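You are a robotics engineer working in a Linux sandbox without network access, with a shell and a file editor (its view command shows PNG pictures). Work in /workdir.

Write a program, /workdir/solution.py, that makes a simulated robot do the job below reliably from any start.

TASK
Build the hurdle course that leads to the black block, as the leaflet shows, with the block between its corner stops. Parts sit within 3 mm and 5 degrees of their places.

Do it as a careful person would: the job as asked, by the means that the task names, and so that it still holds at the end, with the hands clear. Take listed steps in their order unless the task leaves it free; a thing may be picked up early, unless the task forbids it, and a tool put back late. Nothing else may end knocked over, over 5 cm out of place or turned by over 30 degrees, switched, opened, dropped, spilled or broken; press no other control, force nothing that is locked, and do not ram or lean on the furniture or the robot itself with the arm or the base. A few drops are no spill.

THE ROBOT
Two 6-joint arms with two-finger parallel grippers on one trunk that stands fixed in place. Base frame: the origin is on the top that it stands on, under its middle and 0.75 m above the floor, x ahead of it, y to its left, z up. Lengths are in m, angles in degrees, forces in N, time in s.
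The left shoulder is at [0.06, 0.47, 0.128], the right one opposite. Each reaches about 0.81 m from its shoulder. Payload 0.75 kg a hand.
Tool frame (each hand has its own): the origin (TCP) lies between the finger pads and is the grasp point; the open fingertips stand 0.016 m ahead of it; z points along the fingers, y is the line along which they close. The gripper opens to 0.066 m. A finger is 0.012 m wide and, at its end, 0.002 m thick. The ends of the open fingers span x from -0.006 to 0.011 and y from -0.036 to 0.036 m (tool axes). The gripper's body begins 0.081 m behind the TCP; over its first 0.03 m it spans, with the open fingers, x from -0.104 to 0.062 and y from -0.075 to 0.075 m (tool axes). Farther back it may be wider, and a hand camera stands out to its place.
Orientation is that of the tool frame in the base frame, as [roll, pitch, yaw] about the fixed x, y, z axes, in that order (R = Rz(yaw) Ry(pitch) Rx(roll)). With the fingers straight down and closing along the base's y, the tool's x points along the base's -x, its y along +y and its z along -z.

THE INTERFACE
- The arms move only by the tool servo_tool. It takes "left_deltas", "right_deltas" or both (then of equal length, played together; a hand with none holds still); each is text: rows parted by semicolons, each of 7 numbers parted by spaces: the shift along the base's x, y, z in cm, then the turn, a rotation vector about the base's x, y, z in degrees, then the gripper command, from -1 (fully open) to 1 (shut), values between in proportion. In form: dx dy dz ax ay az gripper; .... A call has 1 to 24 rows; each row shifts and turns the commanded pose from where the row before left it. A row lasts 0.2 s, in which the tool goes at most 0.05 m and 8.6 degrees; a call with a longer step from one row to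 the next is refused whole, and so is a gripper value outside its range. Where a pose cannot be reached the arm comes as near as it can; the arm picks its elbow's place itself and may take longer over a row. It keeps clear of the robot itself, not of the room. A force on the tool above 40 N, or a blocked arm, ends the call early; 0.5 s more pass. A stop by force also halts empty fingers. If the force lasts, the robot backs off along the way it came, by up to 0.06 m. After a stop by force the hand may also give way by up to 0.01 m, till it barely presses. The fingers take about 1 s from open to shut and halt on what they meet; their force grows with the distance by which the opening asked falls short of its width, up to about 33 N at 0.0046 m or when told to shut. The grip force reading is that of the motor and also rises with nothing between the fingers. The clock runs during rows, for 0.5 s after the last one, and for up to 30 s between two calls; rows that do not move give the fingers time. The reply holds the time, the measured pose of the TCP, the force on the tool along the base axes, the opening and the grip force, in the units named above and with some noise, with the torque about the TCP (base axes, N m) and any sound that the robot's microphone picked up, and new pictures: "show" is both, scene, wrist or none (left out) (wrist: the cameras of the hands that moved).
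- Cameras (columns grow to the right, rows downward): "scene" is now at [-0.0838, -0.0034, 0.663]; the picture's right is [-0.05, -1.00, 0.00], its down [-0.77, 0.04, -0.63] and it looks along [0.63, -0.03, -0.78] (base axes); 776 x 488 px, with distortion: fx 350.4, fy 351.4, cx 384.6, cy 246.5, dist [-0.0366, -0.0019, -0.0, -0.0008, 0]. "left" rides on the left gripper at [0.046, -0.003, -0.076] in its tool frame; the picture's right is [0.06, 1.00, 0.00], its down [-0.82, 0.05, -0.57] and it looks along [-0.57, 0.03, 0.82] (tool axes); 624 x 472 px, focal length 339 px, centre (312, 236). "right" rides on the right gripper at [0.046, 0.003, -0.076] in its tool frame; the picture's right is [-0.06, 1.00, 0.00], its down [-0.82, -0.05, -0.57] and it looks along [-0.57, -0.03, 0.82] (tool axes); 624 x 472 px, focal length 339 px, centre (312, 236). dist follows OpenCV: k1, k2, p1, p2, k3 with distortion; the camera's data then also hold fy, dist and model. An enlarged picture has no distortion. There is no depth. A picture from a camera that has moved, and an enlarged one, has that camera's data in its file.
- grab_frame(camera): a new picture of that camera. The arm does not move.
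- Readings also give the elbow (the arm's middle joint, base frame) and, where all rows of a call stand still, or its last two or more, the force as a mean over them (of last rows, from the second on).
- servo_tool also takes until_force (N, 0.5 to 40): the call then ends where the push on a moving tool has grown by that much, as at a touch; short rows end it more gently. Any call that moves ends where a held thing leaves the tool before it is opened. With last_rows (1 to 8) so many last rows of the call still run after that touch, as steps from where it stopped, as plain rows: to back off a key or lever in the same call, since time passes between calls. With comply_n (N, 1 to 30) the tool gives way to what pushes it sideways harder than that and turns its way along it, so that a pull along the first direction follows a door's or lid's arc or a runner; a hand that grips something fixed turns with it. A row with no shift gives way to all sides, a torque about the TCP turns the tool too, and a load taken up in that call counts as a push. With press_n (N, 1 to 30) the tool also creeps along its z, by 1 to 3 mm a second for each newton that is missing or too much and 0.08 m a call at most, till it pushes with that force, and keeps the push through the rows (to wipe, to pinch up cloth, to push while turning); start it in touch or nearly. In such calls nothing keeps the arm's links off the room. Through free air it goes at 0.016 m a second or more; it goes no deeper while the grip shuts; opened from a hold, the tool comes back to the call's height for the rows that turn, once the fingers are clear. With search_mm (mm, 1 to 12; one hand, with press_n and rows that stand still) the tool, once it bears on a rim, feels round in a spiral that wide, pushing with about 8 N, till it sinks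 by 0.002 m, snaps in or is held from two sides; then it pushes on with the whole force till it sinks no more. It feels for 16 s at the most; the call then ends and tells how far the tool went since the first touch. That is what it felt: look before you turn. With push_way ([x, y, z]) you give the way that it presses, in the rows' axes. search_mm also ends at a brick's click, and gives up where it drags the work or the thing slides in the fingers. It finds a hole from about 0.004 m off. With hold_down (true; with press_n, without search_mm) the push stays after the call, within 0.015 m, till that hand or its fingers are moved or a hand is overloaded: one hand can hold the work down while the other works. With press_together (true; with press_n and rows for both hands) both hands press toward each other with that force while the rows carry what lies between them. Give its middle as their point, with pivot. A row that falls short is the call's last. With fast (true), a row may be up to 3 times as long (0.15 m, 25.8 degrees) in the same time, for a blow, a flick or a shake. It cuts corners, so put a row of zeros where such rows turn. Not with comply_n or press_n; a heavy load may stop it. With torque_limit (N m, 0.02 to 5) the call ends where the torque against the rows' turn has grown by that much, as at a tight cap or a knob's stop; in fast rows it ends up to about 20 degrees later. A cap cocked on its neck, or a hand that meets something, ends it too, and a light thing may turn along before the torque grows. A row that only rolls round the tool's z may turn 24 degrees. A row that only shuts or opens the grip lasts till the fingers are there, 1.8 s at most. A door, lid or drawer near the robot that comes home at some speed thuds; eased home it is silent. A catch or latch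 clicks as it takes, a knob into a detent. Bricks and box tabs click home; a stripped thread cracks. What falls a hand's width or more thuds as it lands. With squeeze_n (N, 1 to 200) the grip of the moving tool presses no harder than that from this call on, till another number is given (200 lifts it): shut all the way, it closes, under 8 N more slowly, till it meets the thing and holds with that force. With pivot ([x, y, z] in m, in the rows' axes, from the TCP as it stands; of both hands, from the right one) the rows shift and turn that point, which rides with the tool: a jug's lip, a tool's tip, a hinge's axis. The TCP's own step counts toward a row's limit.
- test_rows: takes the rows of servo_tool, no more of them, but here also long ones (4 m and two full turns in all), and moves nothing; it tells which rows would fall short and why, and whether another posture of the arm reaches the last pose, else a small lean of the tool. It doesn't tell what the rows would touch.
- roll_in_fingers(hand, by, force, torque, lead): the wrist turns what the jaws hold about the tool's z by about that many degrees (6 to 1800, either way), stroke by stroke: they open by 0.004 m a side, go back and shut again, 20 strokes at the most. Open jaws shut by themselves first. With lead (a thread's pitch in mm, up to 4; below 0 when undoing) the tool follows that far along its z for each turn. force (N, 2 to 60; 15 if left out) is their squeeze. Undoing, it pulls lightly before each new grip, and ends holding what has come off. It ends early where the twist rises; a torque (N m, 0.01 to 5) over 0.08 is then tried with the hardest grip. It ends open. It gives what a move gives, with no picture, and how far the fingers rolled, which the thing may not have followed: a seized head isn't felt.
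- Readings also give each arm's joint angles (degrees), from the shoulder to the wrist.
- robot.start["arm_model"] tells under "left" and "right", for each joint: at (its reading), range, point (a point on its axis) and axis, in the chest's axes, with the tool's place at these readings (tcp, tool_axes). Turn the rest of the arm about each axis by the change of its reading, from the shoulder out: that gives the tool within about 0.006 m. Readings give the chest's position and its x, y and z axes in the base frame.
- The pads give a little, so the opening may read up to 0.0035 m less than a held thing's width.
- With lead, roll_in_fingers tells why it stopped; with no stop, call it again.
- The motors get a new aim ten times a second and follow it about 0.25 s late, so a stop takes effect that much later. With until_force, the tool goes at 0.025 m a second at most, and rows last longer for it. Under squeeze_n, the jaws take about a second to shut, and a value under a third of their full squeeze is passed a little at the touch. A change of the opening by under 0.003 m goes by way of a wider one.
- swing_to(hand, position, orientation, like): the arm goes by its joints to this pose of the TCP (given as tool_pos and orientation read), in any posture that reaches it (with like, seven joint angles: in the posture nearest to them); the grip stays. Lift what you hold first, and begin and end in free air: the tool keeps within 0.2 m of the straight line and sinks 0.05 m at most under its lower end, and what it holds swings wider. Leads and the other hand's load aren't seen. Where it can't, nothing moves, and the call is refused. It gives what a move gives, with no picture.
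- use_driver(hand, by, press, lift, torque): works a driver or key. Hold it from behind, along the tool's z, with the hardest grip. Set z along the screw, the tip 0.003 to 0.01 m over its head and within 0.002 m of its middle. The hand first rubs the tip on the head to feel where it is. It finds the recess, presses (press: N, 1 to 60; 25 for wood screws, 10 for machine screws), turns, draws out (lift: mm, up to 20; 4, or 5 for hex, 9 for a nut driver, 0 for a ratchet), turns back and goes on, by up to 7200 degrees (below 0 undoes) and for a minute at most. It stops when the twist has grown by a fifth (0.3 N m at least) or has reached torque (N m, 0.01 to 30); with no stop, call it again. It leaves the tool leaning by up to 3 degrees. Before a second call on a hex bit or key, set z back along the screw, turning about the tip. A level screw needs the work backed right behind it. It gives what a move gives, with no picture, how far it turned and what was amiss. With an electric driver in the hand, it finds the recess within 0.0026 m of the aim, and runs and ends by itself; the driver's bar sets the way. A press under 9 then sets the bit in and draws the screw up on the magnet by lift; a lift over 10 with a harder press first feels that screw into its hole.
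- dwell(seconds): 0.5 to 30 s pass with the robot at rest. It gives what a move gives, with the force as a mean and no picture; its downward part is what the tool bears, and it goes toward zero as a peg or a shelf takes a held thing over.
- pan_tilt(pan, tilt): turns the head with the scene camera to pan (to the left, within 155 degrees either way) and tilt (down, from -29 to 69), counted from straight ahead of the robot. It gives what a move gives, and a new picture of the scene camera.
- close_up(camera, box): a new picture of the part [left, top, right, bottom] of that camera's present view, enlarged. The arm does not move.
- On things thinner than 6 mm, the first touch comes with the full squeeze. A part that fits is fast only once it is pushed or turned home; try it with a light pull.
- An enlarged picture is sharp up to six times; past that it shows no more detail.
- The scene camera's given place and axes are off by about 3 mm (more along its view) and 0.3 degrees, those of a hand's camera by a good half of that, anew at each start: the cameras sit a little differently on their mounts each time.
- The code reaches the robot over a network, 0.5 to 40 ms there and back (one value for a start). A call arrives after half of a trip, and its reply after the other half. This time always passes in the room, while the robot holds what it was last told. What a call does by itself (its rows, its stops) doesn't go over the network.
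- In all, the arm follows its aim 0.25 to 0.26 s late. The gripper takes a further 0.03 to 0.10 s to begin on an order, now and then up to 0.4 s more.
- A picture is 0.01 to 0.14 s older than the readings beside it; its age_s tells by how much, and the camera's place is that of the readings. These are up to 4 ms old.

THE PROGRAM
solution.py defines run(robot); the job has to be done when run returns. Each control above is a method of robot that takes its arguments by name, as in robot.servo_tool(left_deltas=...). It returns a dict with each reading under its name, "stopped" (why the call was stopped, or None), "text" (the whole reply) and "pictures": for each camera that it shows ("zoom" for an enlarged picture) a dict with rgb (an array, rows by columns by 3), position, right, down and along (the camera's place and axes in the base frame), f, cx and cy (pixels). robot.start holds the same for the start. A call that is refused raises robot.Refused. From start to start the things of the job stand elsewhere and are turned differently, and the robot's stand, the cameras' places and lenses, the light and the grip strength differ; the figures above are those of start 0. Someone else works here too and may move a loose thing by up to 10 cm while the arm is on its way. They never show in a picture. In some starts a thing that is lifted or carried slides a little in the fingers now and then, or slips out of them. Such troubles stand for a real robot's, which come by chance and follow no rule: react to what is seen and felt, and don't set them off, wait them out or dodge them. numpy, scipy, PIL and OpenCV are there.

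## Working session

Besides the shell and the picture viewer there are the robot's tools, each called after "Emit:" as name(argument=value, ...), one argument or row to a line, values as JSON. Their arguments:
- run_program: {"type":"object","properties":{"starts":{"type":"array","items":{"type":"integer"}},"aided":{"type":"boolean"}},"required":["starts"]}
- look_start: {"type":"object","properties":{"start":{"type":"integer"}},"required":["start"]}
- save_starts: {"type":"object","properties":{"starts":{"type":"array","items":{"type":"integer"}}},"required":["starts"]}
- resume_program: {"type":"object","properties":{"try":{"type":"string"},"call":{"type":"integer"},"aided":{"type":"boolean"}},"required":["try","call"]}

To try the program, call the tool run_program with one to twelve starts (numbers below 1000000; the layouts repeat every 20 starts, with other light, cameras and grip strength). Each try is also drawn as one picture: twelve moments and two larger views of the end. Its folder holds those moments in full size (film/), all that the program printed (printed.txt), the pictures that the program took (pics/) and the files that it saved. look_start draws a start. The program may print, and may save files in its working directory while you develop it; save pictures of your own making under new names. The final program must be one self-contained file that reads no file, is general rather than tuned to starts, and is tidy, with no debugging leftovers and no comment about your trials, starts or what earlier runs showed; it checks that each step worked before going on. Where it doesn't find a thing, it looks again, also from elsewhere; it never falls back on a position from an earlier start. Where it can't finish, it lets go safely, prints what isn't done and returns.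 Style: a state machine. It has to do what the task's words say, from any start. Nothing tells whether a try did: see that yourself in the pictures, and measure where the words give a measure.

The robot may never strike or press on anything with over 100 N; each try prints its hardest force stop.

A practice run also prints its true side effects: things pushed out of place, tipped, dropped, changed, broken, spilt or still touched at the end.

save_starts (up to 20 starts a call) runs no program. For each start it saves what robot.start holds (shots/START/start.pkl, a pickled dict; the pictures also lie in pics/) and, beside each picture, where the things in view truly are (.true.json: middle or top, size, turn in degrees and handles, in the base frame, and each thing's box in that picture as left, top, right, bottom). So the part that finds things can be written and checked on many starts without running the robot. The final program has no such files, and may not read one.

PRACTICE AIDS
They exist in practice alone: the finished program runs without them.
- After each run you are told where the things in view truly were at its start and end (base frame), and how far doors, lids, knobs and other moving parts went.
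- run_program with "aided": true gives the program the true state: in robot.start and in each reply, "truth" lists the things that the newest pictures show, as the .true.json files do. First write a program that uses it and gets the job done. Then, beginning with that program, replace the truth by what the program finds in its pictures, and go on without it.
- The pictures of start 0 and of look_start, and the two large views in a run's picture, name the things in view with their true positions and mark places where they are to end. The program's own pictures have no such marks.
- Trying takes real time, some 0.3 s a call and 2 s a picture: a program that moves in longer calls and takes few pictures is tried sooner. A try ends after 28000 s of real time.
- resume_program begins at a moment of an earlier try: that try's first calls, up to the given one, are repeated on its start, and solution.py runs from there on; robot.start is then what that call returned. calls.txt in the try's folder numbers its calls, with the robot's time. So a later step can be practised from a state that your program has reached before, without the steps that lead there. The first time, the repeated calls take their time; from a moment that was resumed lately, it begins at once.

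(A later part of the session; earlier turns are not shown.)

```bash
cd /workdir && wc -l src/*.py && cat src/a_geometry.py src/b_kit.py
```

```text
   204 src/a_geometry.py
   211 src/b_kit.py
   381 src/c_vision.py
   290 src/d_arm.py
   437 src/e_world.py
   258 src/f_plan.py
   525 src/g_job.py
  2306 total
"""Builds the hurdle course of the leaflet with two arms.

The course plate is the measuring gauge: the head camera and both arms are calibrated on its
holes and markings. Parts are found by fitting their outlines, carried over in one or more
collision-checked grasps, measured in the hand, seated by feel and then checked by eye.
All poses are 4x4 matrices in the base frame, lengths in m and angles in rad.
"""
import copy
import itertools
from collections import Counter, defaultdict
from dataclasses import dataclass
from enum import Enum, auto
from functools import cached_property

import cv2
import numpy as np
from scipy.linalg import block_diag
from scipy.spatial import ConvexHull, cKDTree
from scipy.spatial.transform import Rotation

MM = 1e-3
DEG = np.pi / 180
UP = np.array([0.0, 0.0, 1.0])


# ---------------------------------------------------------------- poses and solids

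def pose(position=(0, 0, 0), rotation=None):
    result = np.eye(4)
    result[:3, 3] = position
    if rotation is not None:
        result[:3, :3] = rotation
    return result


def turn(axis, angle):
    """The pose that turns about the x, y or z axis (0, 1 or 2)."""
    i, j = (axis + 1) % 3, (axis + 2) % 3
    result = np.eye(4)
    result[i, i] = result[j, j] = np.cos(angle)
    result[j, i] = np.sin(angle)
    result[i, j] = -result[j, i]
    return result


def inverse(frame):
    return pose(-frame[:3, :3].T @ frame[:3, 3], frame[:3, :3].T)


def apply(frame, points):
    return np.asarray(points) @ frame[:3, :3].T + frame[:3, 3]


def unit(vectors):
    return vectors / (np.linalg.norm(vectors, axis=-1, keepdims=True) + 1e-12)


def spin(vector):
    return Rotation.from_rotvec(vector).as_matrix()


def spin_between(start, end):
    """The rotation vector, in the outer frame's axes, from one pose to another."""
    return Rotation.from_matrix(end[:3, :3] @ start[:3, :3].T).as_rotvec()


def angle_between(a, b):
    return float(np.arccos(np.clip(unit(np.asarray(a)) @ unit(np.asarray(b)), -1, 1)))


def turned_alike(frames, other, angle):
    """Which of some poses are turned by less than an angle against another."""
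    return (frames[..., :3, :3] * other[:3, :3]).sum((-1, -2)) > 1 + 2 * np.cos(angle)


def nudged(frame, step, centre=(0, 0, 0)):
    """The frame turned by step[:3] about its own point centre and shifted by step[3:]."""
    rotation = spin(step[:3]) @ frame[:3, :3]
    return pose(apply(frame, centre) + step[3:] - rotation @ centre, rotation)


def difference(start, end, centre=(0, 0, 0)):
    """The step for which nudged(start, step, centre) is end."""
    return np.r_[spin_between(start, end), apply(end, centre) - apply(start, centre)]


def shifted(frame, shift):
    return pose(shift) @ frame


def upright_turn(direction):
    """The smallest turn that makes a direction point up."""
    direction = unit(np.asarray(direction, float))
    axis = np.cross(direction, UP)
    axis = unit(axis) if np.linalg.norm(axis) > 1e-6 else np.array([1.0, 0.0, 0.0])
    return pose(rotation=spin(axis * angle_between(direction, UP)))


class Solid:
    """A convex piece: the hull of some points, with its edges rounded outward by a radius."""

    def __init__(self, points, radius=0.0, coloured=True):
        self.points, self.radius, self.coloured = np.asarray(points, float), radius, coloured
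        hull = ConvexHull(self.points)
        self.planes = np.unique(hull.equations.round(7), axis=0)
        self.centre = self.points.mean(0)
        self.size = np.linalg.norm(self.points - self.centre, axis=1).max() + radius
        edges = [(sorted(set(corners) & set(hull.simplices[other])), face, other)
                 for face, corners in enumerate(hull.simplices) for other in hull.neighbors[face]
                 if other > face and hull.equations[face, :3] @ hull.equations[other, :3] < 0.99999]
        self.ends = self.points[[edge[0] for edge in edges]]
        self.sides = hull.equations[[edge[1:] for edge in edges]]

    def depth(self, points):
        """How far points lie inside the piece (below zero outside)."""
        return self.radius - (points @ self.planes[:, :3].T + self.planes[:, 3]).max(-1)

    def pierced(self, eye, points, margin=0.0):
        """Where the rays eye -> points enter the piece, in ray lengths (inf where they miss)."""
        room = 0.55 * self.radius + margin - (self.planes[:, :3] @ eye + self.planes[:, 3])
        slope = (points - eye) @ self.planes[:, :3].T
        cut = room / np.where(abs(slope) < 1e-12, 1e-12, slope)
        enter = np.where(slope <= -1e-12, cut, -np.inf).max(1)
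        leave = np.where(slope > -1e-12, cut, np.inf).min(1)
        return np.where((enter < leave) & (leave > 0), enter, np.inf)

    def rim(self, eye, spacing):
        """Points on the outline as seen from eye, with their outward directions."""
        facing = self.sides[..., :3] @ eye + self.sides[..., 3] > 0
        chosen = facing[:, 0] != facing[:, 1]
        start, run = self.ends[chosen, 0], self.ends[chosen, 1] - self.ends[chosen, 0]
        outward = unit(np.cross(run, start - eye))
        outward *= np.sign(((start - self.centre) * outward).sum(1))[:, None]
        seen = np.linalg.norm(np.cross(run, unit(start + run / 2 - eye)), axis=1)
        count = np.floor(seen / spacing + 0.6).astype(int)
        edge = np.repeat(np.arange(len(count)), count)
        share = (np.arange(len(edge)) - (np.cumsum(count) - count)[edge] + 0.7) / (count[edge] + 0.4)
        return start[edge] + run[edge] * share[:, None] + outward[edge] * self.radius, outward[edge]


def box_points(low, high):
    return np.array(list(itertools.product(*zip(low, high))), float)


def block_solid(low, high, radius=0.0):
    """A box given in mm."""
    return Solid(box_points(np.add(low, radius), np.subtract(high, radius)) * MM, radius * MM)


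def round_points(profile, sides=28):
    """A turned shape about z from (height, radius) pairs in mm."""
    angles = np.arange(sides) * 2 * np.pi / sides
    return np.array([(r * np.cos(a), r * np.sin(a), z) for z, r in profile for a in angles]) * MM


def surface_points(points, spacing):
    """Points spread over the hull of some points, its corners included."""
    hull = ConvexHull(points)
    spread = []
    for a, b, c in points[hull.simplices]:
        count = int(2 * max(np.linalg.norm(side) for side in (a - b, b - c, c - a)) / spacing) + 1
        shares = np.array([(i, j) for i in range(count + 1) for j in range(count + 1 - i)]) / count
        spread.append(a + shares @ np.array([b - a, c - a]))
    spread = np.vstack([points[hull.vertices]] + spread)
    return spread[np.unique(np.round(spread / spacing), axis=0, return_index=True)[1]]


class Shape:
    """A part's body, made of convex pieces. Marks are colour borders on its surface;
    a round body has an axis (0, 1 or 2), and twist is how far a fit may turn it about that."""

    def __init__(self, colour, solids, marks=None, axis=None, twist=None):
        self.colour, self.solids, self.marks, self.axis, self.twist = colour, solids, marks, axis, twist
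        signs = box_points((-1, -1, -1), (1, 1, 1)) / np.sqrt(3)
        self.corners = [(s.points[:, None] + signs * s.radius).reshape(-1, 3) if s.radius else s.points
                        for s in solids]
        self.hull = np.vstack(self.corners)
        self.hull = self.hull[ConvexHull(self.hull).vertices]
        self.centre = (self.hull.min(0) + self.hull.max(0)) / 2
        self.size = np.linalg.norm(self.hull - self.centre, axis=1).max()

    @cached_property
    def cloud(self):
        return np.vstack([surface_points(corners, max(4 * MM, self.size / 10)) for corners in self.corners])

    def outline(self, eye, spacing):
        """Points where the part's colour ends as seen from eye, with the directions out of it."""
        found = []
        for solid in self.solids:
            if solid.coloured:
                points, outward = solid.rim(eye, spacing)
                free = np.ones(len(points), bool)
                for other in self.solids:
                    if other is not solid:
                        free &= np.isinf(other.pierced(eye, points + outward * 0.25 * MM))
                found.append((points[free], outward[free]))
        if self.marks is not None:
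            points, outward, normals = self.marks
            facing = (unit(eye - points) * normals).sum(1) > 0.45
            found.append((points[facing], outward[facing]))
        return np.vstack([f[0] for f in found]), np.vstack([f[1] for f in found])

    def lowest(self, frame):
        return apply(frame, self.hull)[:, 2].min()
# ---------------------------------------------------------------- the hand, in the tool frame

OPEN = 66 * MM
FINGERTIP = 16 * MM
PAD_MIDDLE = 3 * MM
FINGER_SECTIONS = [(16, -1.5, 8.5, 2), (6, -6, 11, 6), (-45, -27, 31, 30), (-81, -30, 34, 32)]
FINGERS = {side: Solid(np.array([(x, side * y, z) for z, low, high, thickness in FINGER_SECTIONS
                                 for x in (low, high) for y in (0, thickness)]) * MM) for side in (-1, 1)}
HAND_BODY = [block_solid((-38, -77, -115), (40, 77, -79)), block_solid((-106, -26, -142), (-30, 26, -82)),
             block_solid((38, -13, -102), (66, 13, -69)), block_solid((-42, -40, -235), (42, 40, -115))]
BODY_CLOUD = np.vstack([surface_points(solid.points, 13 * MM) for solid in HAND_BODY])
FINGER_CLOUDS = {side: np.vstack([fine[fine[:, 2] > -10 * MM], coarse[coarse[:, 2] <= -10 * MM]])
                 for side, finger in FINGERS.items()
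                 for fine, coarse in [(surface_points(finger.points, 3 * MM), surface_points(finger.points, 9 * MM))]}


def hand_solids(tool, opening):
    fingers = [(finger, tool @ pose((0, side * opening / 2, 0))) for side, finger in FINGERS.items()]
    return fingers + [(solid, tool) for solid in HAND_BODY]


def finger_cloud(opening):
    return np.vstack([cloud + (0, side * opening / 2, 0) for side, cloud in FINGER_CLOUDS.items()])


# ---------------------------------------------------------------- the kit, measured in mm

PLATE_TOP = 18 * MM
PEG_LENGTH = 11 * MM
HOLDER_DEPTH = 10.7 * MM
HOLE_HALF = 6.06
START_HOLE = (0.0, 142.2)
STOP_HOLES = [(-58.95, -140.4), (58.95, -140.4), (58.95, -75.2), (-58.95, -75.2)]
BLOCK_PLACE = (0.0, -107.8)
POST_X = 59.0
HURDLES = {'blue': (-23.8, 104.6), 'yellow': (36.2, 76.6), 'green': (96.2, 48.6)}
BAR_OVER_POST = 2.0
HOLES = [START_HOLE] + STOP_HOLES + [(side * POST_X, y) for y, _ in HURDLES.values() for side in (-1, 1)]

PEG = Solid(np.vstack([box_points((-5.73, -5.73, -10), (5.73, 5.73, 0.5)),
                       box_points((-4.73, -4.73, -11), (4.73, 4.73, -10.9))]) * MM)
PLATE = Shape('grey', [block_solid((-85, -170, 0), (85, 170, 18))])
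BOARD = Shape('wood', [block_solid((-135, -135, 0), (135, 135, 8))])
RACKS = [block_solid((x - 4, -36, 8), (x + 4, 114, 17)) for x in (6, -84)]
FITTINGS = [Shape('black', [block_solid((x - 12.5, y - 12.5, 8), (x + 12.5, y + 12.5, 20)) for x, y in holders] + racks)
            for holders, racks in ((itertools.product((15, 85), (-85, 0, 85)), []),
                                   ([(88, 93.5), (88, 30), (88, -33.5), (88, -97), (-8, -97)], RACKS))]
LEAFLET = Shape('paper', [Solid(np.array([(x + t, y, z) for x, z in ((0, 0), (150, 262))
                                          for y in (-212, 212) for t in (0, 4)]) * MM)])
CARTON = Shape('wood', [block_solid((0, -180, 0), (110, 180, 64)), block_solid((0, -58, 0), (106, 58, 200))])
BOTTLE = Shape('crimson', [Solid(round_points([(0, 35), (135, 37), (200, 18), (238, 17)], 16))])


def post_shape(colour, height):
    cheeks = [Solid(np.array([(x, side * y, height - z) for x in (-8.7, 8.7)
                              for y, z in ((8.7, 7.3), (8.7, 0.3), (6.8, 0.3), (2.2, 4.6), (2.1, 7.3))]) * MM, 0.3 * MM)
              for side in (-1, 1)]
    return Shape(colour, [PEG, block_solid((-9, -9, 0), (9, 9, height - 4.3), 0.3)] + cheeks)


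def bar_shape():
    """Red and white stripes along x; the red ones' borders are marks."""
    along_x = turn(1, 90 * DEG)
    stripes = [Solid(apply(along_x, round_points([(start, 6), (start + 30, 6)], 16)), coloured=number % 2 == 0)
               for number, start in enumerate(range(-75, 75, 30))]
    ring = apply(along_x, round_points([(0, 1000)], 24))
    borders = ((-45, 1), (-15, -1), (15, 1), (45, -1))
    return Shape('red', stripes, (np.vstack([ring * 6 * MM + (x * MM, 0, 0) for x, _ in borders]),
                                  np.vstack([np.tile((way, 0.0, 0.0), (24, 1)) for _, way in borders]),
                                  np.tile(ring, (4, 1))), axis=0, twist=0.01 * DEG)


@dataclass
class Grasps:
    """Ways to hold a part: the tool in the part's frame, the width held and the way back to clear it."""
    frames: np.ndarray
    widths: np.ndarray
    backs: np.ndarray
    costs: np.ndarray


def grasp_back(shape, tool):
    return FINGERTIP - apply(inverse(tool), shape.hull)[:, 2].min() + 22 * MM


def grasps_of(shape, grips, tilts, favourite):
    """Tool frames all round each grip: (heading of the closing line, centre, width, overreach, cost)."""
    found = []
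    for heading, centre, width, overreach, cost in grips:
        for tilt in tilts:
            tool = (pose(np.array(centre) * MM) @ turn(2, heading * DEG) @ turn(1, (180 - tilt) * DEG)
                    @ pose((-PAD_MIDDLE, 0, overreach * MM - FINGERTIP)))
            solids = [entry for gap in (1, 8) for entry in hand_solids(tool, (width + gap) * MM)]
            if all(solid.depth(apply(inverse(frame), shape.cloud)).max() < (-8 * MM if solid in HAND_BODY else 0)
                   for solid, frame in solids):
                found.append((tool, width * MM, grasp_back(shape, tool),
                              cost + min(((tilt - favourite) / 30) ** 2, 2.0)))
    return Grasps(*(np.array(column) for column in zip(*found)))


def quarter_turns(count):
    return [turn(2, k * 2 * np.pi / count) for k in range(count)]


@dataclass(eq=False)
class Kind:
    """A sort of part. Rests are the directions of its own frame that can point up when it lies loose;
    set_downs are (direction up when let go, direction up when settled, cost); lookalikes are turns
    that change its look but little."""
    name: str
    count: int
    shape: Shape
    symmetries: list
    rests: list
    set_downs: list
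    grips: list
    tilts: range = range(-180, 180, 10)
    favourite_tilt: float = 10
    yaw_step: float = 15
    sinks: float = PEG_LENGTH
    lookalikes: tuple = (np.eye(4),)

    @cached_property
    def grasps(self):
        return grasps_of(self.shape, self.grips, self.tilts, self.favourite_tilt)

    @cached_property
    def resting_turns(self):
        """The ways it can lie, without those that look the same."""
        turns = []
        for rest, yaw in itertools.product(self.rests, np.arange(0, 360, self.yaw_step)):
            frame = turn(2, yaw * DEG) @ upright_turn(rest)
            twins = frame @ np.array(self.symmetries)
            if not turns or abs(twins[:, None] - np.array(turns)).max((2, 3)).min() > 1e-6:
                turns.append(frame)
        return turns


def tilted(roll, tilt):
    """The direction that lies tilt degrees from z, toward the heading roll."""
    return (turn(2, roll * DEG) @ turn(1, tilt * DEG))[:3, 2]


def post_kind(colour, height):
    levels = [(max(height - 45, height * 0.55), 0.0), (height - 14, 0.5), ((height - 11) / 2, 1.0)]
    return Kind(f'{colour} post', 2, post_shape(colour, height), quarter_turns(2),
                [UP, tilted(0, 90), tilted(90, 90)],
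                [(UP, UP, 1.0)] + [(tilted(roll, 90), tilted(roll, 90), 0.0) for roll in (0, 90)],
                [(heading, (0, 0, level), 18, overreach, cost + extra) for heading in (0, 90)
                 for level, cost in levels for overreach, extra in ((12, 0.0), (6, 0.4))],
                yaw_step=10, lookalikes=tuple(quarter_turns(4)[:2]))


TIPPED = tilted(225, 40)
STOP = Kind('corner stop', 4,
            Shape('orange', [PEG, block_solid((-6, -6, 0), (22, 5.9, 16), 1.4),
                             block_solid((-6, -6, 0), (5.9, 22, 16), 1.4)]),
            quarter_turns(1), [UP, TIPPED, -UP, tilted(0, 90), tilted(90, 90), tilted(225, 90)],
            [(TIPPED, TIPPED, 0.5)] + [(tilted(roll, tilt), tilted(roll, 90), cost)
                                       for roll in (0, 90) for tilt, cost in ((90, 0.0), (110, 1.0))],
            [(heading + flip, centre, width, overreach, cost) for flip in (0, 180)
             for heading, centre, width, overreach, cost in (
                 (0, (0, 8, 8), 28, 5, 0.0), (90, (8, 0, 8), 28, 5, 0.0), (45, (8, 8, 8), 38.4, 5, 0.6),
                 (0, (0, 8, 8), 28, 2.5, 1.2), (90, (8, 0, 8), 28, 2.5, 1.2),
                 (0, (17, 0, 8), 11.9, 4, 1.5), (90, (0, 17, 8), 11.9, 4, 1.5),
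                 (0, (0, 0, -6.5), 11.5, 3, 2.0), (90, (0, 0, -6.5), 11.5, 3, 2.0))])
BLOCK = Kind('block', 1,
             Shape('black', [Solid(np.array([(x, side * y, z) for x in (-51.7, 51.7) for side in (-1, 1)
                                             for y, z in ((25.3, 0), (25.3, 70), (22.5, 76))]) * MM)]),
             quarter_turns(2), [UP, tilted(0, 90), tilted(90, 90)], [(UP, UP, 0.0)],
             [(0, (x, 0, z), 50.6, 14, cost)
              for x, z, cost in ((0, 56, 0.0), (-15, 56, 1.5), (15, 56, 1.5), (0, 38, 2.0))],
             favourite_tilt=0, yaw_step=6, sinks=16 * MM)
POSTS = {colour: post_kind(colour, height) for colour, (_, height) in HURDLES.items()}
CONE = Kind('start cone', 1,
            Shape('purple', [PEG, Solid(round_points([(0, 13), (14.4, 13), (34.6, 3.6)], 48))], axis=2, twist=12 * DEG),
            quarter_turns(4), [UP] + [tilted(roll, tilt) for roll in (0, 22, 45, 68) for tilt in (90, 114)],
            [(UP, UP, 0.0)] + [(tilted(roll, 90), tilted(roll, 90), 1.0) for roll in range(0, 90, 15)],
            [(heading, (0, 0, 7.2), 26, overreach, cost) for heading in range(0, 90, 15)
             for overreach, cost in ((4.2, 0.0), (8, 0.2))], tilts=range(25, 290, 10), favourite_tilt=25)
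BAR = Kind('bar', 3, bar_shape(),
           [turn(0, roll * DEG) @ flip for roll in range(0, 360, 10) for flip in quarter_turns(2)], [UP], [(UP, UP, 0.0)],
           [(0, (side * x, 0, 0), 12, overreach, min((x / 25) ** 2, 3 + x / 30) + cost)
            for overreach, cost, places in ((4, 0.0, (0, 15, 30, 45, 57, 69)), (2, 2.0, (0, 20, 45, 69)))
            for x in places for side in ((1, -1) if x else (1,))],
           tilts=range(-30, 41, 10), favourite_tilt=0, yaw_step=3, sinks=5 * MM)
KINDS = [STOP, BLOCK, *POSTS.values(), CONE, BAR]


@dataclass(eq=False)
class Goal:
    """A place of the course; goals of one step may be filled in any order."""
    step: int
    kind: Kind
    frame: np.ndarray
    name: str


def course_goals(plate):
    """The places in the leaflet's order; the bars go from the lowest to the highest."""
    def at(x, y, height=0.0, yaw=0):
        return plate @ pose((x * MM, y * MM, PLATE_TOP + height * MM)) @ turn(2, yaw * DEG)

    steps = [[(STOP, at(*hole, yaw=90 * k), f'corner stop {k + 1}') for k, hole in enumerate(STOP_HOLES)],
             [(BLOCK, at(*BLOCK_PLACE), 'block')]]
    steps += [[(POSTS[colour], at(side * POST_X, y), f'{word} {colour} post') for side, word in ((1, 'far'), (-1, 'near'))]
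              for colour, (y, _) in HURDLES.items()]
    steps += [[(CONE, at(*START_HOLE), 'start cone')]]
    steps += [[(BAR, at(0, y, height + BAR_OVER_POST), f'bar on the {colour} posts')]
              for colour, (y, height) in reversed(HURDLES.items())]
    return [Goal(number, *entry) for number, step in enumerate(steps) for entry in step]
```

```bash
cd /workdir && cat src/d_arm.py
```

```text
# ---------------------------------------------------------------- the arms

SHOULDERS = {'left': (0.06, 0.47, 0.128), 'right': (0.06, -0.47, 0.128)}
JOINT_SIGNS = {'left': np.array([-1, 1, 1, -1, 1, -1]), 'right': np.ones(6)}
UPPER_ARM, FOREARM, HAND = np.array([0.05955, 0, 0.3]), 0.3, 0.1997
REACH = 0.585
LINK = block_solid((-50, -50, -40), (65, 50, 345))
JOINT_LOW = np.array([-150, -98, 33, -115, 15, -170]) * DEG
JOINT_HIGH = np.array([150, 66, 168, 115, 121, 170]) * DEG
TYPICAL_LOAD = np.array([1, 7, 3.5, 0.3, 0.3, 0.05])
JOINT_SAG = np.array([0, -1.2, -0.35, -0.27, -0.24, -0.1]) * DEG
JOINT_FRICTION = np.array([0.12, 1.0, 0.37, 0.13, 0.2, 0.2]) * DEG
JOINT_STILL = np.array([0.02, 0.02, 0.025, 0.06, 0.06, 0.15]) * DEG
MODEL_DOUBT = np.r_[np.full(6, 2 * DEG), np.array([0.01, 1, 1, 0.4, 0.4, 0.1]) * DEG,
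                    np.full(3, 0.3 * DEG), np.full(3, 5 * MM), np.full(3, 0.2 * DEG), np.full(3, 1.5 * MM)]
MODEL_NOISE = np.r_[np.full(3, 0.08 * DEG), np.full(3, 0.3 * MM)]
HAND_MIDDLE = np.array([-30, 0, -80]) * MM
FAST, SLOW, GENTLE = 32 * MM, 10 * MM, 3.5 * MM


def spins(axis, angles):
    i, j = (axis + 1) % 3, (axis + 2) % 3
    result = np.zeros(np.shape(angles) + (3, 3))
    result[..., axis, axis] = 1
    result[..., i, i] = result[..., j, j] = np.cos(angles)
    result[..., j, i] = np.sin(angles)
    result[..., i, j] = -np.sin(angles)
    return result


def links_of(joints):
    """The elbow, the wrist and the rotation after each joint, from the shoulder."""
    rotations = list(itertools.accumulate((spins(axis, joints[..., k]) for k, axis in enumerate((2, 1, 1, 2, 1, 2))),
                                          np.matmul))
    elbow = rotations[1] @ UPPER_ARM
    return elbow, elbow + rotations[2][..., 2] * FOREARM, rotations


def tool_of(joints):
    _, wrist, rotations = links_of(joints)
    frames = np.zeros(joints.shape[:-1] + (4, 4))
    frames[..., :3, :3], frames[..., :3, 3], frames[..., 3, 3] = rotations[5], wrist + rotations[5][..., 2] * HAND, 1
    return frames


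def joints_of(frames):
    """Joint angles for tool poses counted from the shoulder; out of reach the arm is stretched."""
    wrist = frames[..., :3, 3] - HAND * frames[..., :3, 2]
    upper, offset = np.linalg.norm(UPPER_ARM), np.arctan2(UPPER_ARM[0], UPPER_ARM[2])
    bend = np.arccos(np.clip(((wrist ** 2).sum(-1) - upper ** 2 - FOREARM ** 2) / (2 * upper * FOREARM), -1, 1))
    waist = np.arctan2(wrist[..., 1], wrist[..., 0])
    shoulder = (np.arctan2(np.hypot(wrist[..., 0], wrist[..., 1]), wrist[..., 2]) - offset
                - np.arctan2(FOREARM * np.sin(bend), upper + FOREARM * np.cos(bend)))
    rest = np.swapaxes(spins(2, waist) @ spins(1, shoulder + bend + offset), -1, -2) @ frames[..., :3, :3]
    return np.stack([waist, shoulder, bend + offset, np.arctan2(rest[..., 1, 2], rest[..., 0, 2]),
                     np.arccos(np.clip(rest[..., 2, 2], -1, 1)), np.arctan2(rest[..., 2, 1], -rest[..., 2, 0])], -1)


def within_limits(joints):
    return ((joints > JOINT_LOW) & (joints < JOINT_HIGH)).all(-1)


def load_of(joints):
    """The torque of the arm's weight on each joint, as a share of a typical one."""
    elbow, wrist, rotations = links_of(joints)
    forward, hand = rotations[2][..., 2], rotations[5]
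    masses = [(0.8, elbow * 0.7), (0.35, elbow + forward * 0.1), (0.45, elbow + forward * 0.24),
              (0.12, wrist + hand[..., 2] * 0.045), (0.6, wrist + hand @ (-0.015, 0, 0.085))]
    hinges = [(0 * elbow, rotations[0][..., 1]), (elbow, rotations[0][..., 1]), (wrist, forward),
              (wrist, rotations[3][..., 1]), (wrist, hand[..., 2])]
    torques = [sum((axis * np.cross(centre - point, -9.81 * mass * UP)).sum(-1) for mass, centre in masses[k:])
               for k, (point, axis) in enumerate(hinges)]
    return np.stack([0 * torques[0]] + torques, -1) / TYPICAL_LOAD


def read_pose(reply, side):
    return pose(reply[f'{side}_tool_pos'], Rotation.from_euler('xyz', reply[f'{side}_orientation'], True).as_matrix())


def subdivided(path, stride, swing=6.5 * DEG):
    """The joint path, without its first point, in steps that move the tool by a stride at the most."""
    path = np.asarray(path)
    dense = np.vstack([np.linspace(a, b, 12, endpoint=False) for a, b in zip(path, path[1:])] + [path[-1:]])
    tools = tool_of(dense)
    turned = np.arccos(np.clip(((tools[1:, :3, :3] * tools[:-1, :3, :3]).sum((1, 2)) - 1) / 2, -1, 1))
    effort = np.maximum(np.linalg.norm(np.diff(tools[:, :3, 3], axis=0), axis=1) / stride,
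                        np.maximum(turned, abs(np.diff(dense, axis=0)).max(1)) / swing)
    done = np.r_[0, np.cumsum(effort + 1e-9)]
    wanted = np.linspace(0, done[-1], int(done[-1]) + 2)[1:]
    return np.stack([np.interp(wanted, done, column) for column in dense.T], 1)


class Interrupted(Exception):
    """A move ended early or somewhere else than it should."""


class Arm:
    """One arm. Its joints are the true angles, which a calibration derives from the readings."""

    def __init__(self, robot, side):
        self.robot, self.side, self.shoulder = robot, side, pose(SHOULDERS[side])
        self.errors, self.sightings = np.zeros(len(MODEL_DOUBT)), []
        self.doubt = np.diag(MODEL_DOUBT ** 2)
        self.told_mount = inverse(read_pose(robot.start, side)) @ told_pose(robot.start['pictures'][side])
        self.white = white_of(robot.start['pictures'][side])
        self.grip, self.way, self.trims = -1.0, np.zeros(6), np.zeros((2, 6))
        self.command, self.synced = None, False
        self.note(robot.start)

    def note(self, reply):
        self.reading = joints_of(inverse(self.shoulder) @ read_pose(reply, self.side))
        self.opening = reply[f'{self.side}_gripper_width']
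        return reply

    def look(self, point=None, half_width=None, screens=()):
        """A view of the hand's camera, enlarged round a point if one is given; the hand is among its screens."""
        if point is None:
            picture = self.robot.grab_frame(camera=self.side)['pictures'][self.side]
        else:
            picture = enlarged(self.robot, self.side, self.robot.start['pictures'][self.side],
                               self.tool @ self.mount, point, half_width)
        self.reading = joints_of(inverse(self.shoulder) @ told_pose(picture) @ inverse(self.told_mount))
        return View(picture, self.tool @ self.mount, self.white, hand_solids(self.tool, self.opening)[:2] + list(screens))

    # ---- the calibrated model

    def cameras_at(self, readings, errors):
        joints = readings + errors[:6] + errors[6:12] * load_of(readings)
        return nudged(self.shoulder, errors[12:18]) @ tool_of(joints) @ nudged(self.told_mount, errors[18:])

    @property
    def base(self):
        return nudged(self.shoulder, self.errors[12:18])

    @property
    def mount(self):
        return nudged(self.told_mount, self.errors[18:])

    @property
    def joints(self):
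        return self.reading + self.errors[:6] + self.errors[6:12] * load_of(self.reading)

    @property
    def tool(self):
        return self.tools_at(self.joints)

    def tools_at(self, joints):
        return self.base @ tool_of(joints)

    def distance_to(self, tool):
        return np.linalg.norm(self.tool[:3, 3] - tool[:3, 3])

    def crowding(self, tools):
        """How likely the robot is to keep the hand from these poses for being too near its shoulder, 0 to 1."""
        middles = tools[..., :3, :3] @ HAND_MIDDLE + tools[..., :3, 3]
        return 1 - ramp(np.linalg.norm(middles - (*self.shoulder[:2, 3], 0.09), axis=-1), 0.195, 0.04)

    def forearm_points(self, joints):
        """Points along the underside of the forearm."""
        elbow, wrist, _ = links_of(joints)
        middle = apply(self.base, elbow[:, None] + (wrist - elbow)[:, None] * np.linspace(0, 1.1, 16)[:, None])
        return np.hstack([middle + offset for offset in np.array([(0, 0, -45), (25, 25, -35), (25, -25, -35),
                                                                  (-25, 25, -35), (-25, -25, -35)]) * MM])

    def link_solids(self, into):
        """The upper arm and the forearm as they stand, in the frame into which a pose leads."""
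        elbow, _, rotations = links_of(self.joints)
        return [(LINK, into @ self.base @ frame) for frame in (pose(rotation=rotations[1]), pose(elbow, rotations[2]))]

    def solve(self, tools):
        return joints_of(inverse(self.base) @ tools)

    def camera_slopes(self, readings):
        """The cameras at some readings, and how they move with each error of the model."""
        cameras = self.cameras_at(readings, self.errors)
        moved = np.array([self.cameras_at(readings, self.errors + step) for step in np.eye(len(self.errors)) * 1e-6])
        skew = moved[..., :3, :3] @ np.swapaxes(cameras[:, :3, :3], 1, 2)
        steps = np.concatenate([skew[..., (2, 0, 1), (1, 2, 0)], moved[..., :3, 3] - cameras[:, :3, 3]], -1)
        return cameras, steps.transpose(1, 2, 0) / 1e-6

    def camera_doubt(self):
        slope = self.camera_slopes(self.reading[None])[1][0]
        return np.sqrt(np.diag(slope @ self.doubt @ slope.T) + MODEL_NOISE ** 2)

    def learn(self, sighting):
        """Refits the model with one more measured camera pose."""
        spread = np.linalg.inv(sighting.weight + np.eye(6)) + np.diag(MODEL_NOISE ** 2)
        self.sightings.append((self.reading, sighting.frame, np.linalg.inv(spread)))
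        readings, frames, weights = (np.array(column) for column in zip(*self.sightings))
        for _ in range(4):
            cameras, slopes = self.camera_slopes(readings)
            gaps = np.array([difference(camera, frame) for camera, frame in zip(cameras, frames)])
            trust = 1 / np.maximum(1, np.einsum('ni,nij,nj->n', gaps, weights, gaps) / 20) ** 0.5
            weighted = np.swapaxes(slopes, 1, 2) @ weights * trust[:, None, None]
            self.doubt = np.linalg.inv((weighted @ slopes).sum(0) + np.diag(MODEL_DOUBT ** -2))
            self.errors = self.errors + self.doubt @ ((weighted @ gaps[..., None]).sum(0)[:, 0]
                                                      - self.errors / MODEL_DOUBT ** 2)

    # ---- moving

    def swing(self, tool):
        """Goes by the robot's own path to a pose as it reads, after which the command is known."""
        angles = np.insert(joints_of(inverse(self.shoulder) @ tool) * JOINT_SIGNS[self.side], 2, 0) / DEG
        reply = self.note(self.robot.swing_to(
            hand=self.side, position=tool[:3, 3].tolist(), like=angles.tolist(),
            orientation=Rotation.from_matrix(tool[:3, :3]).as_euler('xyz', degrees=True).tolist()))
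        if reply['stopped']:
            self.command = None
            raise Interrupted(reply['stopped'])
        self.command, self.way, self.trims, self.synced = tool, np.zeros(6), np.zeros((2, 6)), True

    def lag(self, readings, way):
        """By how much the command has to lead joints that move the given way."""
        return JOINT_SAG * load_of(readings) + JOINT_FRICTION * way + np.where(way > 0, self.trims[1], self.trims[0])

    def send(self, commands):
        """Plays commanded tool poses, one to a row."""
        rows, last, self.command = [], self.command, None
        for command in commands:
            step = difference(last, command)
            count = int(max(np.linalg.norm(step[:3]) / (8.3 * DEG), np.linalg.norm(step[3:]) / 0.048)) + 1
            row = (*step[3:] * 100 / count, *step[:3] / DEG / count, self.grip)
            rows += [' '.join(f'{value:.4f}' for value in row)] * count
            last = command
        for first in range(0, len(rows), 24):
            reply = self.note(self.robot.servo_tool(**{f'{self.side}_deltas': ';'.join(rows[first:first + 24])}))
            if reply['stopped'] or 'out of reach' in reply['text']:
                raise Interrupted(reply['stopped'] or 'a pose was out of reach')
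        self.command = last

    def follow(self, legs, stride, free=True):
        """Moves along legs of joint angles, pausing at the corners and leading each joint by its friction."""
        start, mark, aims = self.joints, self.reading, []
        for leg in legs:
            joints = subdivided([start, *np.atleast_2d(leg)], stride)
            readings = joints - self.errors[:6] - self.errors[6:12] * load_of(joints - self.errors[:6])
            before = readings[0] - joints[0] + start
            for reading in readings:
                moved = abs(reading - mark) > JOINT_STILL
                way, mark = np.where(moved, np.sign(reading - mark), self.way), np.where(moved, reading, mark)
                if (way != self.way)[:3].any() and (stride < FAST or reading is readings[0] or not aims):
                    aims.append(before + self.lag(before, way))
                self.way, before = way, reading
                aims.append(reading + self.lag(reading, way))
            aims.append(aims[-1])
            start = joints[-1]
        self.send(self.shoulder @ tool_of(np.array(aims)))
        short = before - self.reading
        if free:
            if self.distance_to(self.tools_at(start)) > 15 * MM or abs(short).max() > 4 * DEG:
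                self.command = None
                raise Interrupted('the arm did not get there')
            self.trims[(self.way > 0).astype(int), range(6)] += 0.6 * np.clip(short, -0.6 * DEG, 0.6 * DEG)

    def line_to(self, tool):
        """Joint angles along the straight way from the present tool pose to another."""
        start = self.tool
        step = difference(start, tool)
        shares = np.linspace(0, 1, int(np.linalg.norm(step[3:]) / (8 * MM)) + 2)[1:]
        joints = self.solve(np.array([nudged(start, step * share) for share in shares]))
        if abs(np.diff(np.vstack([self.joints, joints]), axis=0)).max() > 60 * DEG:
            raise Interrupted('no straight way')
        return joints

    def glide(self, tool, stride=SLOW, free=True):
        self.follow([self.line_to(tool)], stride, free)

    def settle(self, tool, tolerances, point=(0, 0, 0)):
        """Corrects until a point of the tool is within the tolerances (sideways, in height) of where it belongs."""
        for _ in range(3):
            miss = difference(self.tool, tool, point)
            if np.hypot(*miss[3:5]) < tolerances[0] and abs(miss[5]) < tolerances[1] and abs(miss[:3]).max() < DEG:
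                break
            self.glide(tool)

    def set_opening(self, opening):
        self.grip = float(np.clip(1 - 2 * opening / OPEN, -1, 1))
        self.send([self.command] * 2)

    def regain(self):
        """After a move that ended early, takes the command to be what would hold the arm where it is."""
        self.command, self.synced = self.shoulder @ tool_of(self.reading + self.lag(self.reading, self.way)), False

    def back_off(self, shift):
        """Shifts the command as it stands, which leaves the arm free of whatever it pressed on."""
        before = self.reading
        self.send([shifted(self.command, shift * share) for share in np.linspace(0.2, 1, 5)])
        self.way = np.where(abs(self.reading - before) > JOINT_STILL, np.sign(self.reading - before), self.way)
        if not self.synced:
            self.regain()
```

```bash
cd /workdir && cat src/f_plan.py
```

```text
# ---------------------------------------------------------------- planning

LIFT = 28 * MM
FINGER_GAPS = ((8 * MM, 0.0), (3.5 * MM, 0.8))
ROOM_COSTS = np.array([np.inf, 2.5, 1.0, 0.1, 0.0])
REGRASP_COST = 4.0
JOINT_SPARE = np.array([5, 5, 12, 8, 8, 12]) * DEG


def backed(tools, distances):
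    """Tool poses drawn back along their fingers."""
    result = np.array(tools)
    result[..., :3, 3] -= result[..., :3, 2] * np.asarray(distances)[..., None]
    return result


def rate(arm, grasps, frames, relief, wanted=None):
    """What each grasp costs on a part at each pose (inf where the arm can't do it), and how wide to open."""
    tools = (frames[None] @ grasps.frames[:, None]).reshape(-1, 4, 4)
    grasp = np.repeat(np.arange(len(grasps.frames)), len(frames))
    costs, openings = np.full(len(tools), np.inf), np.zeros(len(tools))
    left = np.flatnonzero((tools[:, 2, 2] < -np.cos(70 * DEG)) & (abs(tools[:, 2, 1]) < np.sin(42 * DEG))
                          & (True if wanted is None else wanted[grasp]))
    stations = np.stack([backed(tools[left], grasps.backs[grasp[left]] * share) for share in (0, 0.3, 0.65, 1)]
                        + [shifted(tools[left], LIFT * UP)])
    joints = arm.solve(stations)
    able = within_limits(joints).all(0) & (abs(joints - joints[0]) < 50 * DEG).all((0, 2))
    spare = np.minimum(joints - JOINT_LOW, JOINT_HIGH - joints).min(0)
    costs_near_limits = np.zeros(len(tools))
    costs_near_limits[left] = 3 * np.maximum(0, 1 - spare / JOINT_SPARE).sum(1)
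    left, stations, joints = left[able], stations[:4, able], joints[0, able]
    room = np.minimum(relief.room(stations[0], BODY_CLOUD), relief.room_of(arm.forearm_points(joints)))
    left, stations, joints, room = left[room > 0], stations[:, room > 0], joints[room > 0], room[room > 0]
    room = np.minimum(room, relief.room(stations[3], BODY_CLOUD))
    posture = (0.6 * (np.arccos(-tools[left, 2, 2].clip(-1)) / (30 * DEG)) ** 2 + 0.6 * (tools[left, 2, 1] / 0.35) ** 2
               + np.maximum(0, 35 * DEG - joints[:, 4]) / (20 * DEG) + 0.2 * (joints[:, 5] / np.pi) ** 2
               + costs_near_limits[left] + 6 * arm.crowding(tools[left]))
    for width in np.unique(grasps.widths[grasp[left]]):
        mine = grasps.widths[grasp[left]] == width
        least = np.minimum(room[mine], relief.room(stations[0, mine], finger_cloud(width)))
        for gap, gap_cost in FINGER_GAPS:
            opening = min(width + 2 * gap, OPEN)
            rooms = [least] + [relief.room(station[mine], finger_cloud(opening)) for station in stations]
            cost = posture[mine] + gap_cost + ROOM_COSTS[np.searchsorted(Relief.MARGINS, np.min(rooms, 0))]
            better = left[mine][cost < costs[left[mine]]]
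            openings[better], costs[left[mine]] = opening, np.minimum(cost, costs[left[mine]])
    return costs.reshape(-1, len(frames)), openings.reshape(-1, len(frames))


@dataclass(eq=False)
class Place:
    """Where a part may be let go, with the cost of doing so and of all that has to follow."""
    frame: np.ndarray
    cost: float
    goal: Goal = None
    settled: np.ndarray = None


@dataclass(eq=False)
class Move:
    """A part, the arm and the grasp to take it with, and the places to which it may go."""
    cost: float
    part: Part
    arm: Arm
    tool: np.ndarray
    grasp: int
    opening: float
    places: list


def free_spots(world, relief, part):
    """Flat, empty spots of the table, some between the arms and some near the part."""
    step = 5
    heights = cv2.dilate(relief.heights, np.ones((step, step), np.uint8))[::step, ::step].astype(np.float32) * Relief.LEVEL
    points = np.dstack([(np.indices(heights.shape).transpose(1, 2, 0) * step * MM + Relief.CORNER), heights])

    def disc(radius):
        return cv2.getStructuringElement(cv2.MORPH_ELLIPSE, (2 * int(radius / MM / step) + 1,) * 2)

    footprint = disc(part.kind.shape.size + 10 * MM)
    flat = (cv2.dilate(heights, footprint) - cv2.erode(heights, footprint) < MM) & (heights < PLATE_TOP + MM)
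    points, crowding = points[flat], (cv2.dilate(heights, disc(0.1)) - heights)[flat]
    table = np.vstack([apply(frame, solid.points) for solid, frame in world.floors] + list(SHOULDERS.values()))
    sides = ConvexHull(table[:, :2]).equations
    holes = apply(world.plate, np.array([(*hole, 0) for hole in HOLES]) * MM)[:, :2]
    usable = (points[:, :2] @ sides[:, :2].T + sides[:, 2]).max(1) < -0.03
    usable &= np.linalg.norm(points[:, None, :2] - holes, axis=2).min(1) > part.kind.shape.size + 8 * MM
    points, crowding = points[usable], crowding[usable]
    reaches = np.linalg.norm(points[:, None, :2] - np.array(list(SHOULDERS.values()))[:, :2], axis=2)
    spots = []
    for count, remoteness in ((6, reaches.max(1)), (4, abs(reaches.min(1) - 0.38) + 0.3 * np.linalg.norm(points - part.centre, axis=1))):
        for _ in range(count):
            badness = remoteness + crowding.clip(0.02, 0.15)
            for spot in spots:
                badness[np.linalg.norm(points - spot, axis=1) < 0.06] = np.inf
            if len(badness) and np.isfinite(badness.min()):
                spots.append(points[badness.argmin()])
    return spots


def waystations(world, relief, part, arms):
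    """Spots and poses in which a part can be put down on its way, priced by the cheapest way on from there."""
    kind, places = part.kind, []
    ends = [Place(goal.frame, 0.0, goal) for goal in world.goals if goal.kind is kind and not world.part_in(goal)]
    ends = [end for end in ends if end.goal.step == ends[0].goal.step]
    symmetries = np.array(kind.symmetries)
    for spot, yaw, (released, settled, cost) in itertools.product(
            free_spots(world, relief, part), np.arange(0, 360, 30 if kind in (STOP, BAR) else 45) * DEG, kind.set_downs):
        frames = [turn(2, yaw) @ upright_turn(up) for up in (released, settled)]
        frames = [shifted(frame, spot - (*apply(frame, kind.shape.centre)[:2], kind.shape.lowest(frame))) for frame in frames]
        if not any(abs(place.frame @ symmetries - frames[0]).max((1, 2)).min() < 1e-6 for place in places[-40:]):
            places.append(Place(frames[0], cost + REGRASP_COST, None, frames[1]))
    put, take = {}, {}
    for arm in arms:
        for table, frames in ((put, [place.frame for place in places]), (take, [place.settled for place in places])):
            for frame in frames:
                key = (arm.side, frame.tobytes())
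                table[key] = put[key] if key in put else rate(arm, kind.grasps, frame @ symmetries, relief)[0].min(1)
    direct = {arm: place_costs(arm, kind, kind.grasps, ends, relief).min(0, initial=np.inf) for arm in arms}
    onward = np.full(len(places), np.inf)
    for _ in range(3):
        after = {arm: np.min([direct[arm]] + [put[arm.side, place.frame.tobytes()] + place.cost + later
                                              for place, later in zip(places, onward)], 0) for arm in arms}
        onward = np.array([min((take[arm.side, place.settled.tobytes()] + after[arm]).min() for arm in arms)
                           for place in places])
    return [Place(place.frame, place.cost + later, None, place.settled)
            for place, later in zip(places, onward) if np.isfinite(later)]


def place_costs(arm, kind, grasps, places, relief, wanted=None):
    """The cost of going on by each place (rows) with each grasp (columns)."""
    rows = [rate(arm, grasps, place.frame @ np.array(kind.symmetries), relief, wanted)[0].min(1) + place.cost
            + grasps.costs * (1.0 if place.goal else 0.3) for place in places]
    return np.array(rows).reshape(len(places), len(grasps.costs))


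def cheapest_move(part, arms, places, relief, aversion):
    """The best way to take a part so that it can go to one of the places, or None."""
    kind, moves = part.kind, []
    frames = part.frame @ np.array(kind.symmetries)
    for arm in arms:
        costs, openings = rate(arm, kind.grasps, frames, relief)
        costs += aversion(arm, frames[None] @ kind.grasps.frames[:, None])
        wanted = np.isfinite(costs).any(1)
        if wanted.any():
            onward = place_costs(arm, kind, kind.grasps, places, relief, wanted)
            costs += onward.min(0)[:, None]
            grasp, twin = np.unravel_index(costs.argmin(), costs.shape)
            best = [places[k] for k in np.argsort(onward.min(1))[:40] if not places[k].goal]
            moves.append(Move(costs[grasp, twin], part, arm, frames[twin] @ kind.grasps.frames[grasp], grasp,
                              openings[grasp, twin], [place for place in places if place.goal] + best))
    return min((move for move in moves if np.isfinite(move.cost)), key=lambda move: move.cost, default=None)


def plan(world, arms, parts, goals, aversion):
    """The cheapest move of one of the parts toward a free goal, by way of a regrasp where that is better."""
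    blockers = {goal: [part for part in world.loose_parts() if gap_between(part, Part(goal.kind, goal.frame)) < 3 * MM]
                for goal in goals}
    ends = {part: [Place(goal.frame, 0.0, goal) for goal in goals if set(blockers[goal]) <= {part}] for part in parts}
    reliefs = {part: world.relief(without=part) for part in parts if ends[part]}
    moves = [cheapest_move(part, arms, ends[part], relief, aversion) for part, relief in reliefs.items()]
    if not any(move and move.cost < 7 for move in moves):
        moves += [cheapest_move(part, arms, ends[part] + waystations(world, relief, part, arms), relief, aversion)
                  for part, relief in reliefs.items()]
    return min(filter(None, moves), key=lambda move: move.cost, default=None)


def plan_clearing(world, arms, goals, aversion):
    """A move that takes away a loose part which keeps the hands from the goals or their parts, or None."""
    parts = world.loose_parts([goals[0].kind])
    wanted = parts + [Part(goal.kind, goal.frame) for goal in goals]
    gaps = {part: min(gap_between(part, other) for other in wanted) for part in world.loose_parts() if part not in parts}
    cleared = copy.copy(world)
    for part in sorted((part for part in gaps if gaps[part] < 0.1), key=gaps.get):
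        cleared.parts = [other for other in cleared.parts if other is not part]
        if plan(cleared, arms, parts, goals, aversion):
            relief = world.relief(without=part)
            places = [place for place in waystations(world, relief, part, arms)
                      if all(gap_between(Part(part.kind, place.settled), other) > 0.06 for other in wanted)]
            return cheapest_move(part, arms, places, relief, aversion) if places else None
    return None


@dataclass(eq=False)
class Shove:
    """A part, and the arm and the tool poses between which its shut fingers push it."""
    cost: float
    part: Part
    arm: Arm
    start: np.ndarray
    end: np.ndarray


def shoving_poses(points):
    """Tool poses with the fingertips just over the floor, behind points that are to be pushed along x."""
    found, fingers = [], finger_cloud(0)
    for share, yaw, lean, gap in itertools.product((0, -0.3, 0.3), range(0, 360, 45), range(-45, 46, 15), (6, 12, 18)):
        y = share * np.ptp(points[:, 1])
        tool = turn(2, yaw * DEG) @ turn(1, (180 - lean) * DEG)
        tip = (*apply(tool, (PAD_MIDDLE, 0, FINGERTIP))[:2], apply(tool, fingers)[:, 2].min())
        behind = points[abs(points[:, 1] - y) < 5 * MM, 0].min(initial=0) - gap * MM
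        found.append((shifted(tool, np.subtract((behind, y, 2.5 * MM), tip)), 0.0, 50 * MM, 8 * abs(share) + gap / 20))
    return Grasps(*(np.array(column) for column in zip(*found)))


def plan_shove(world, arms, part):
    """The best push that takes a part from where no hand fits round it to where one does, or None."""
    kind, shoves = part.kind, []
    relief, crowded = world.relief(without=part), world.relief()
    points = apply(part.frame, kind.shape.cloud)
    longest = np.linalg.eigh(np.cov(points[:, :2].T))[1][:, 1]
    base = pose((*part.centre[:2], points[:, 2].min().clip(0))) @ turn(2, np.arctan2(longest[1], longest[0]))
    for track, distance in itertools.product(base @ quarter_turns(4), (0.025, 0.05, 0.09)):
        shifts = np.linspace(0.012, distance, 6)[:, None] * track[:3, 0]
        frames = np.array([shifted(part.frame, shift) for shift in shifts])
        strays = np.linalg.norm(part.centre + shifts[[0, -1]] - world.plate[:3, 3], axis=1)
        if relief.room(shifted(frames, 3 * MM * UP), kind.shape.cloud).min() == 0 or strays[1] > max(strays[0], 0.4):
            continue
        taking = min((rate(arm, kind.grasps, frames[-1] @ np.array(kind.symmetries), relief)[0].min(1)
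                      + kind.grasps.costs).min() for arm in arms)
        poses = shoving_poses(apply(inverse(track), points))
        for arm in arms:
            costs = (rate(arm, poses, track[None], crowded)[0][:, 0] + poses.costs + taking + distance / 0.05
                     + rate(arm, poses, np.array([shifted(track, shift) for shift in shifts]), relief)[0].max(1))
            start = track @ poses.frames[costs.argmin()]
            slack = cKDTree(points).query(apply(start, finger_cloud(0)))[0].min()
            shoves.append(Shove(costs.min(), part, arm, start, shifted(start, (distance + slack) * track[:3, 0])))
    return min((shove for shove in shoves if np.isfinite(shove.cost)), key=lambda shove: shove.cost, default=None)


def rising(arm, joints, height):
    """Joint angles that raise the tool straight to a height, drawing in where the arm is too short."""
    tool = tool_of(joints)
    rises = np.linspace(0, max(height - arm.tools_at(joints)[2, 3], 1e-4), 12)
    tools = np.repeat(tool[None], len(rises), 0)
    wrists = tool[:3, 3] - HAND * tool[:3, 2] + rises[:, None] * UP
    reach = max(REACH, np.linalg.norm(wrists[0]))
    wrists[:, :2] *= np.minimum(1, np.sqrt((reach ** 2 - wrists[:, 2] ** 2).clip(1e-4)) / np.hypot(*wrists[:, :2].T))[:, None]
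    tools[:, :3, 3] = wrists + HAND * tool[:3, 2]
    path = np.unwrap(np.vstack([joints, joints_of(tools)]), axis=0)[1:]
    return np.clip(path, np.minimum(JOINT_LOW, joints), np.maximum(JOINT_HIGH, joints))


def find_path(arm, end, cloud, relief):
    """Legs of joint angles up, across and down to end, as low as keeps the cloud well clear; or None."""
    def rooms(joints):
        return np.minimum(relief.room(arm.tools_at(joints), cloud), relief.room_of(arm.forearm_points(joints)))

    start = arm.joints
    heights = arm.tools_at(np.array([start, end]))[:, 2, 3]
    for height in np.arange(heights.min(), 0.46, 0.015):
        up, down = rising(arm, start, height), rising(arm, end, height)
        across_rooms = rooms(np.vstack([up[-1], subdivided([up[-1], down[-1]], 12 * MM, 3 * DEG)]))
        if across_rooms.min() == Relief.MARGINS[-1]:
            if all(room.min() >= min(room[0], 6 * MM) for room in (rooms(up), rooms(down))):
                return [leg for leg, needed in ((up, height > heights[0] + MM), (down[-1], True),
                                                (down[::-1], height > heights[1] + MM)) if needed]
    return None
```

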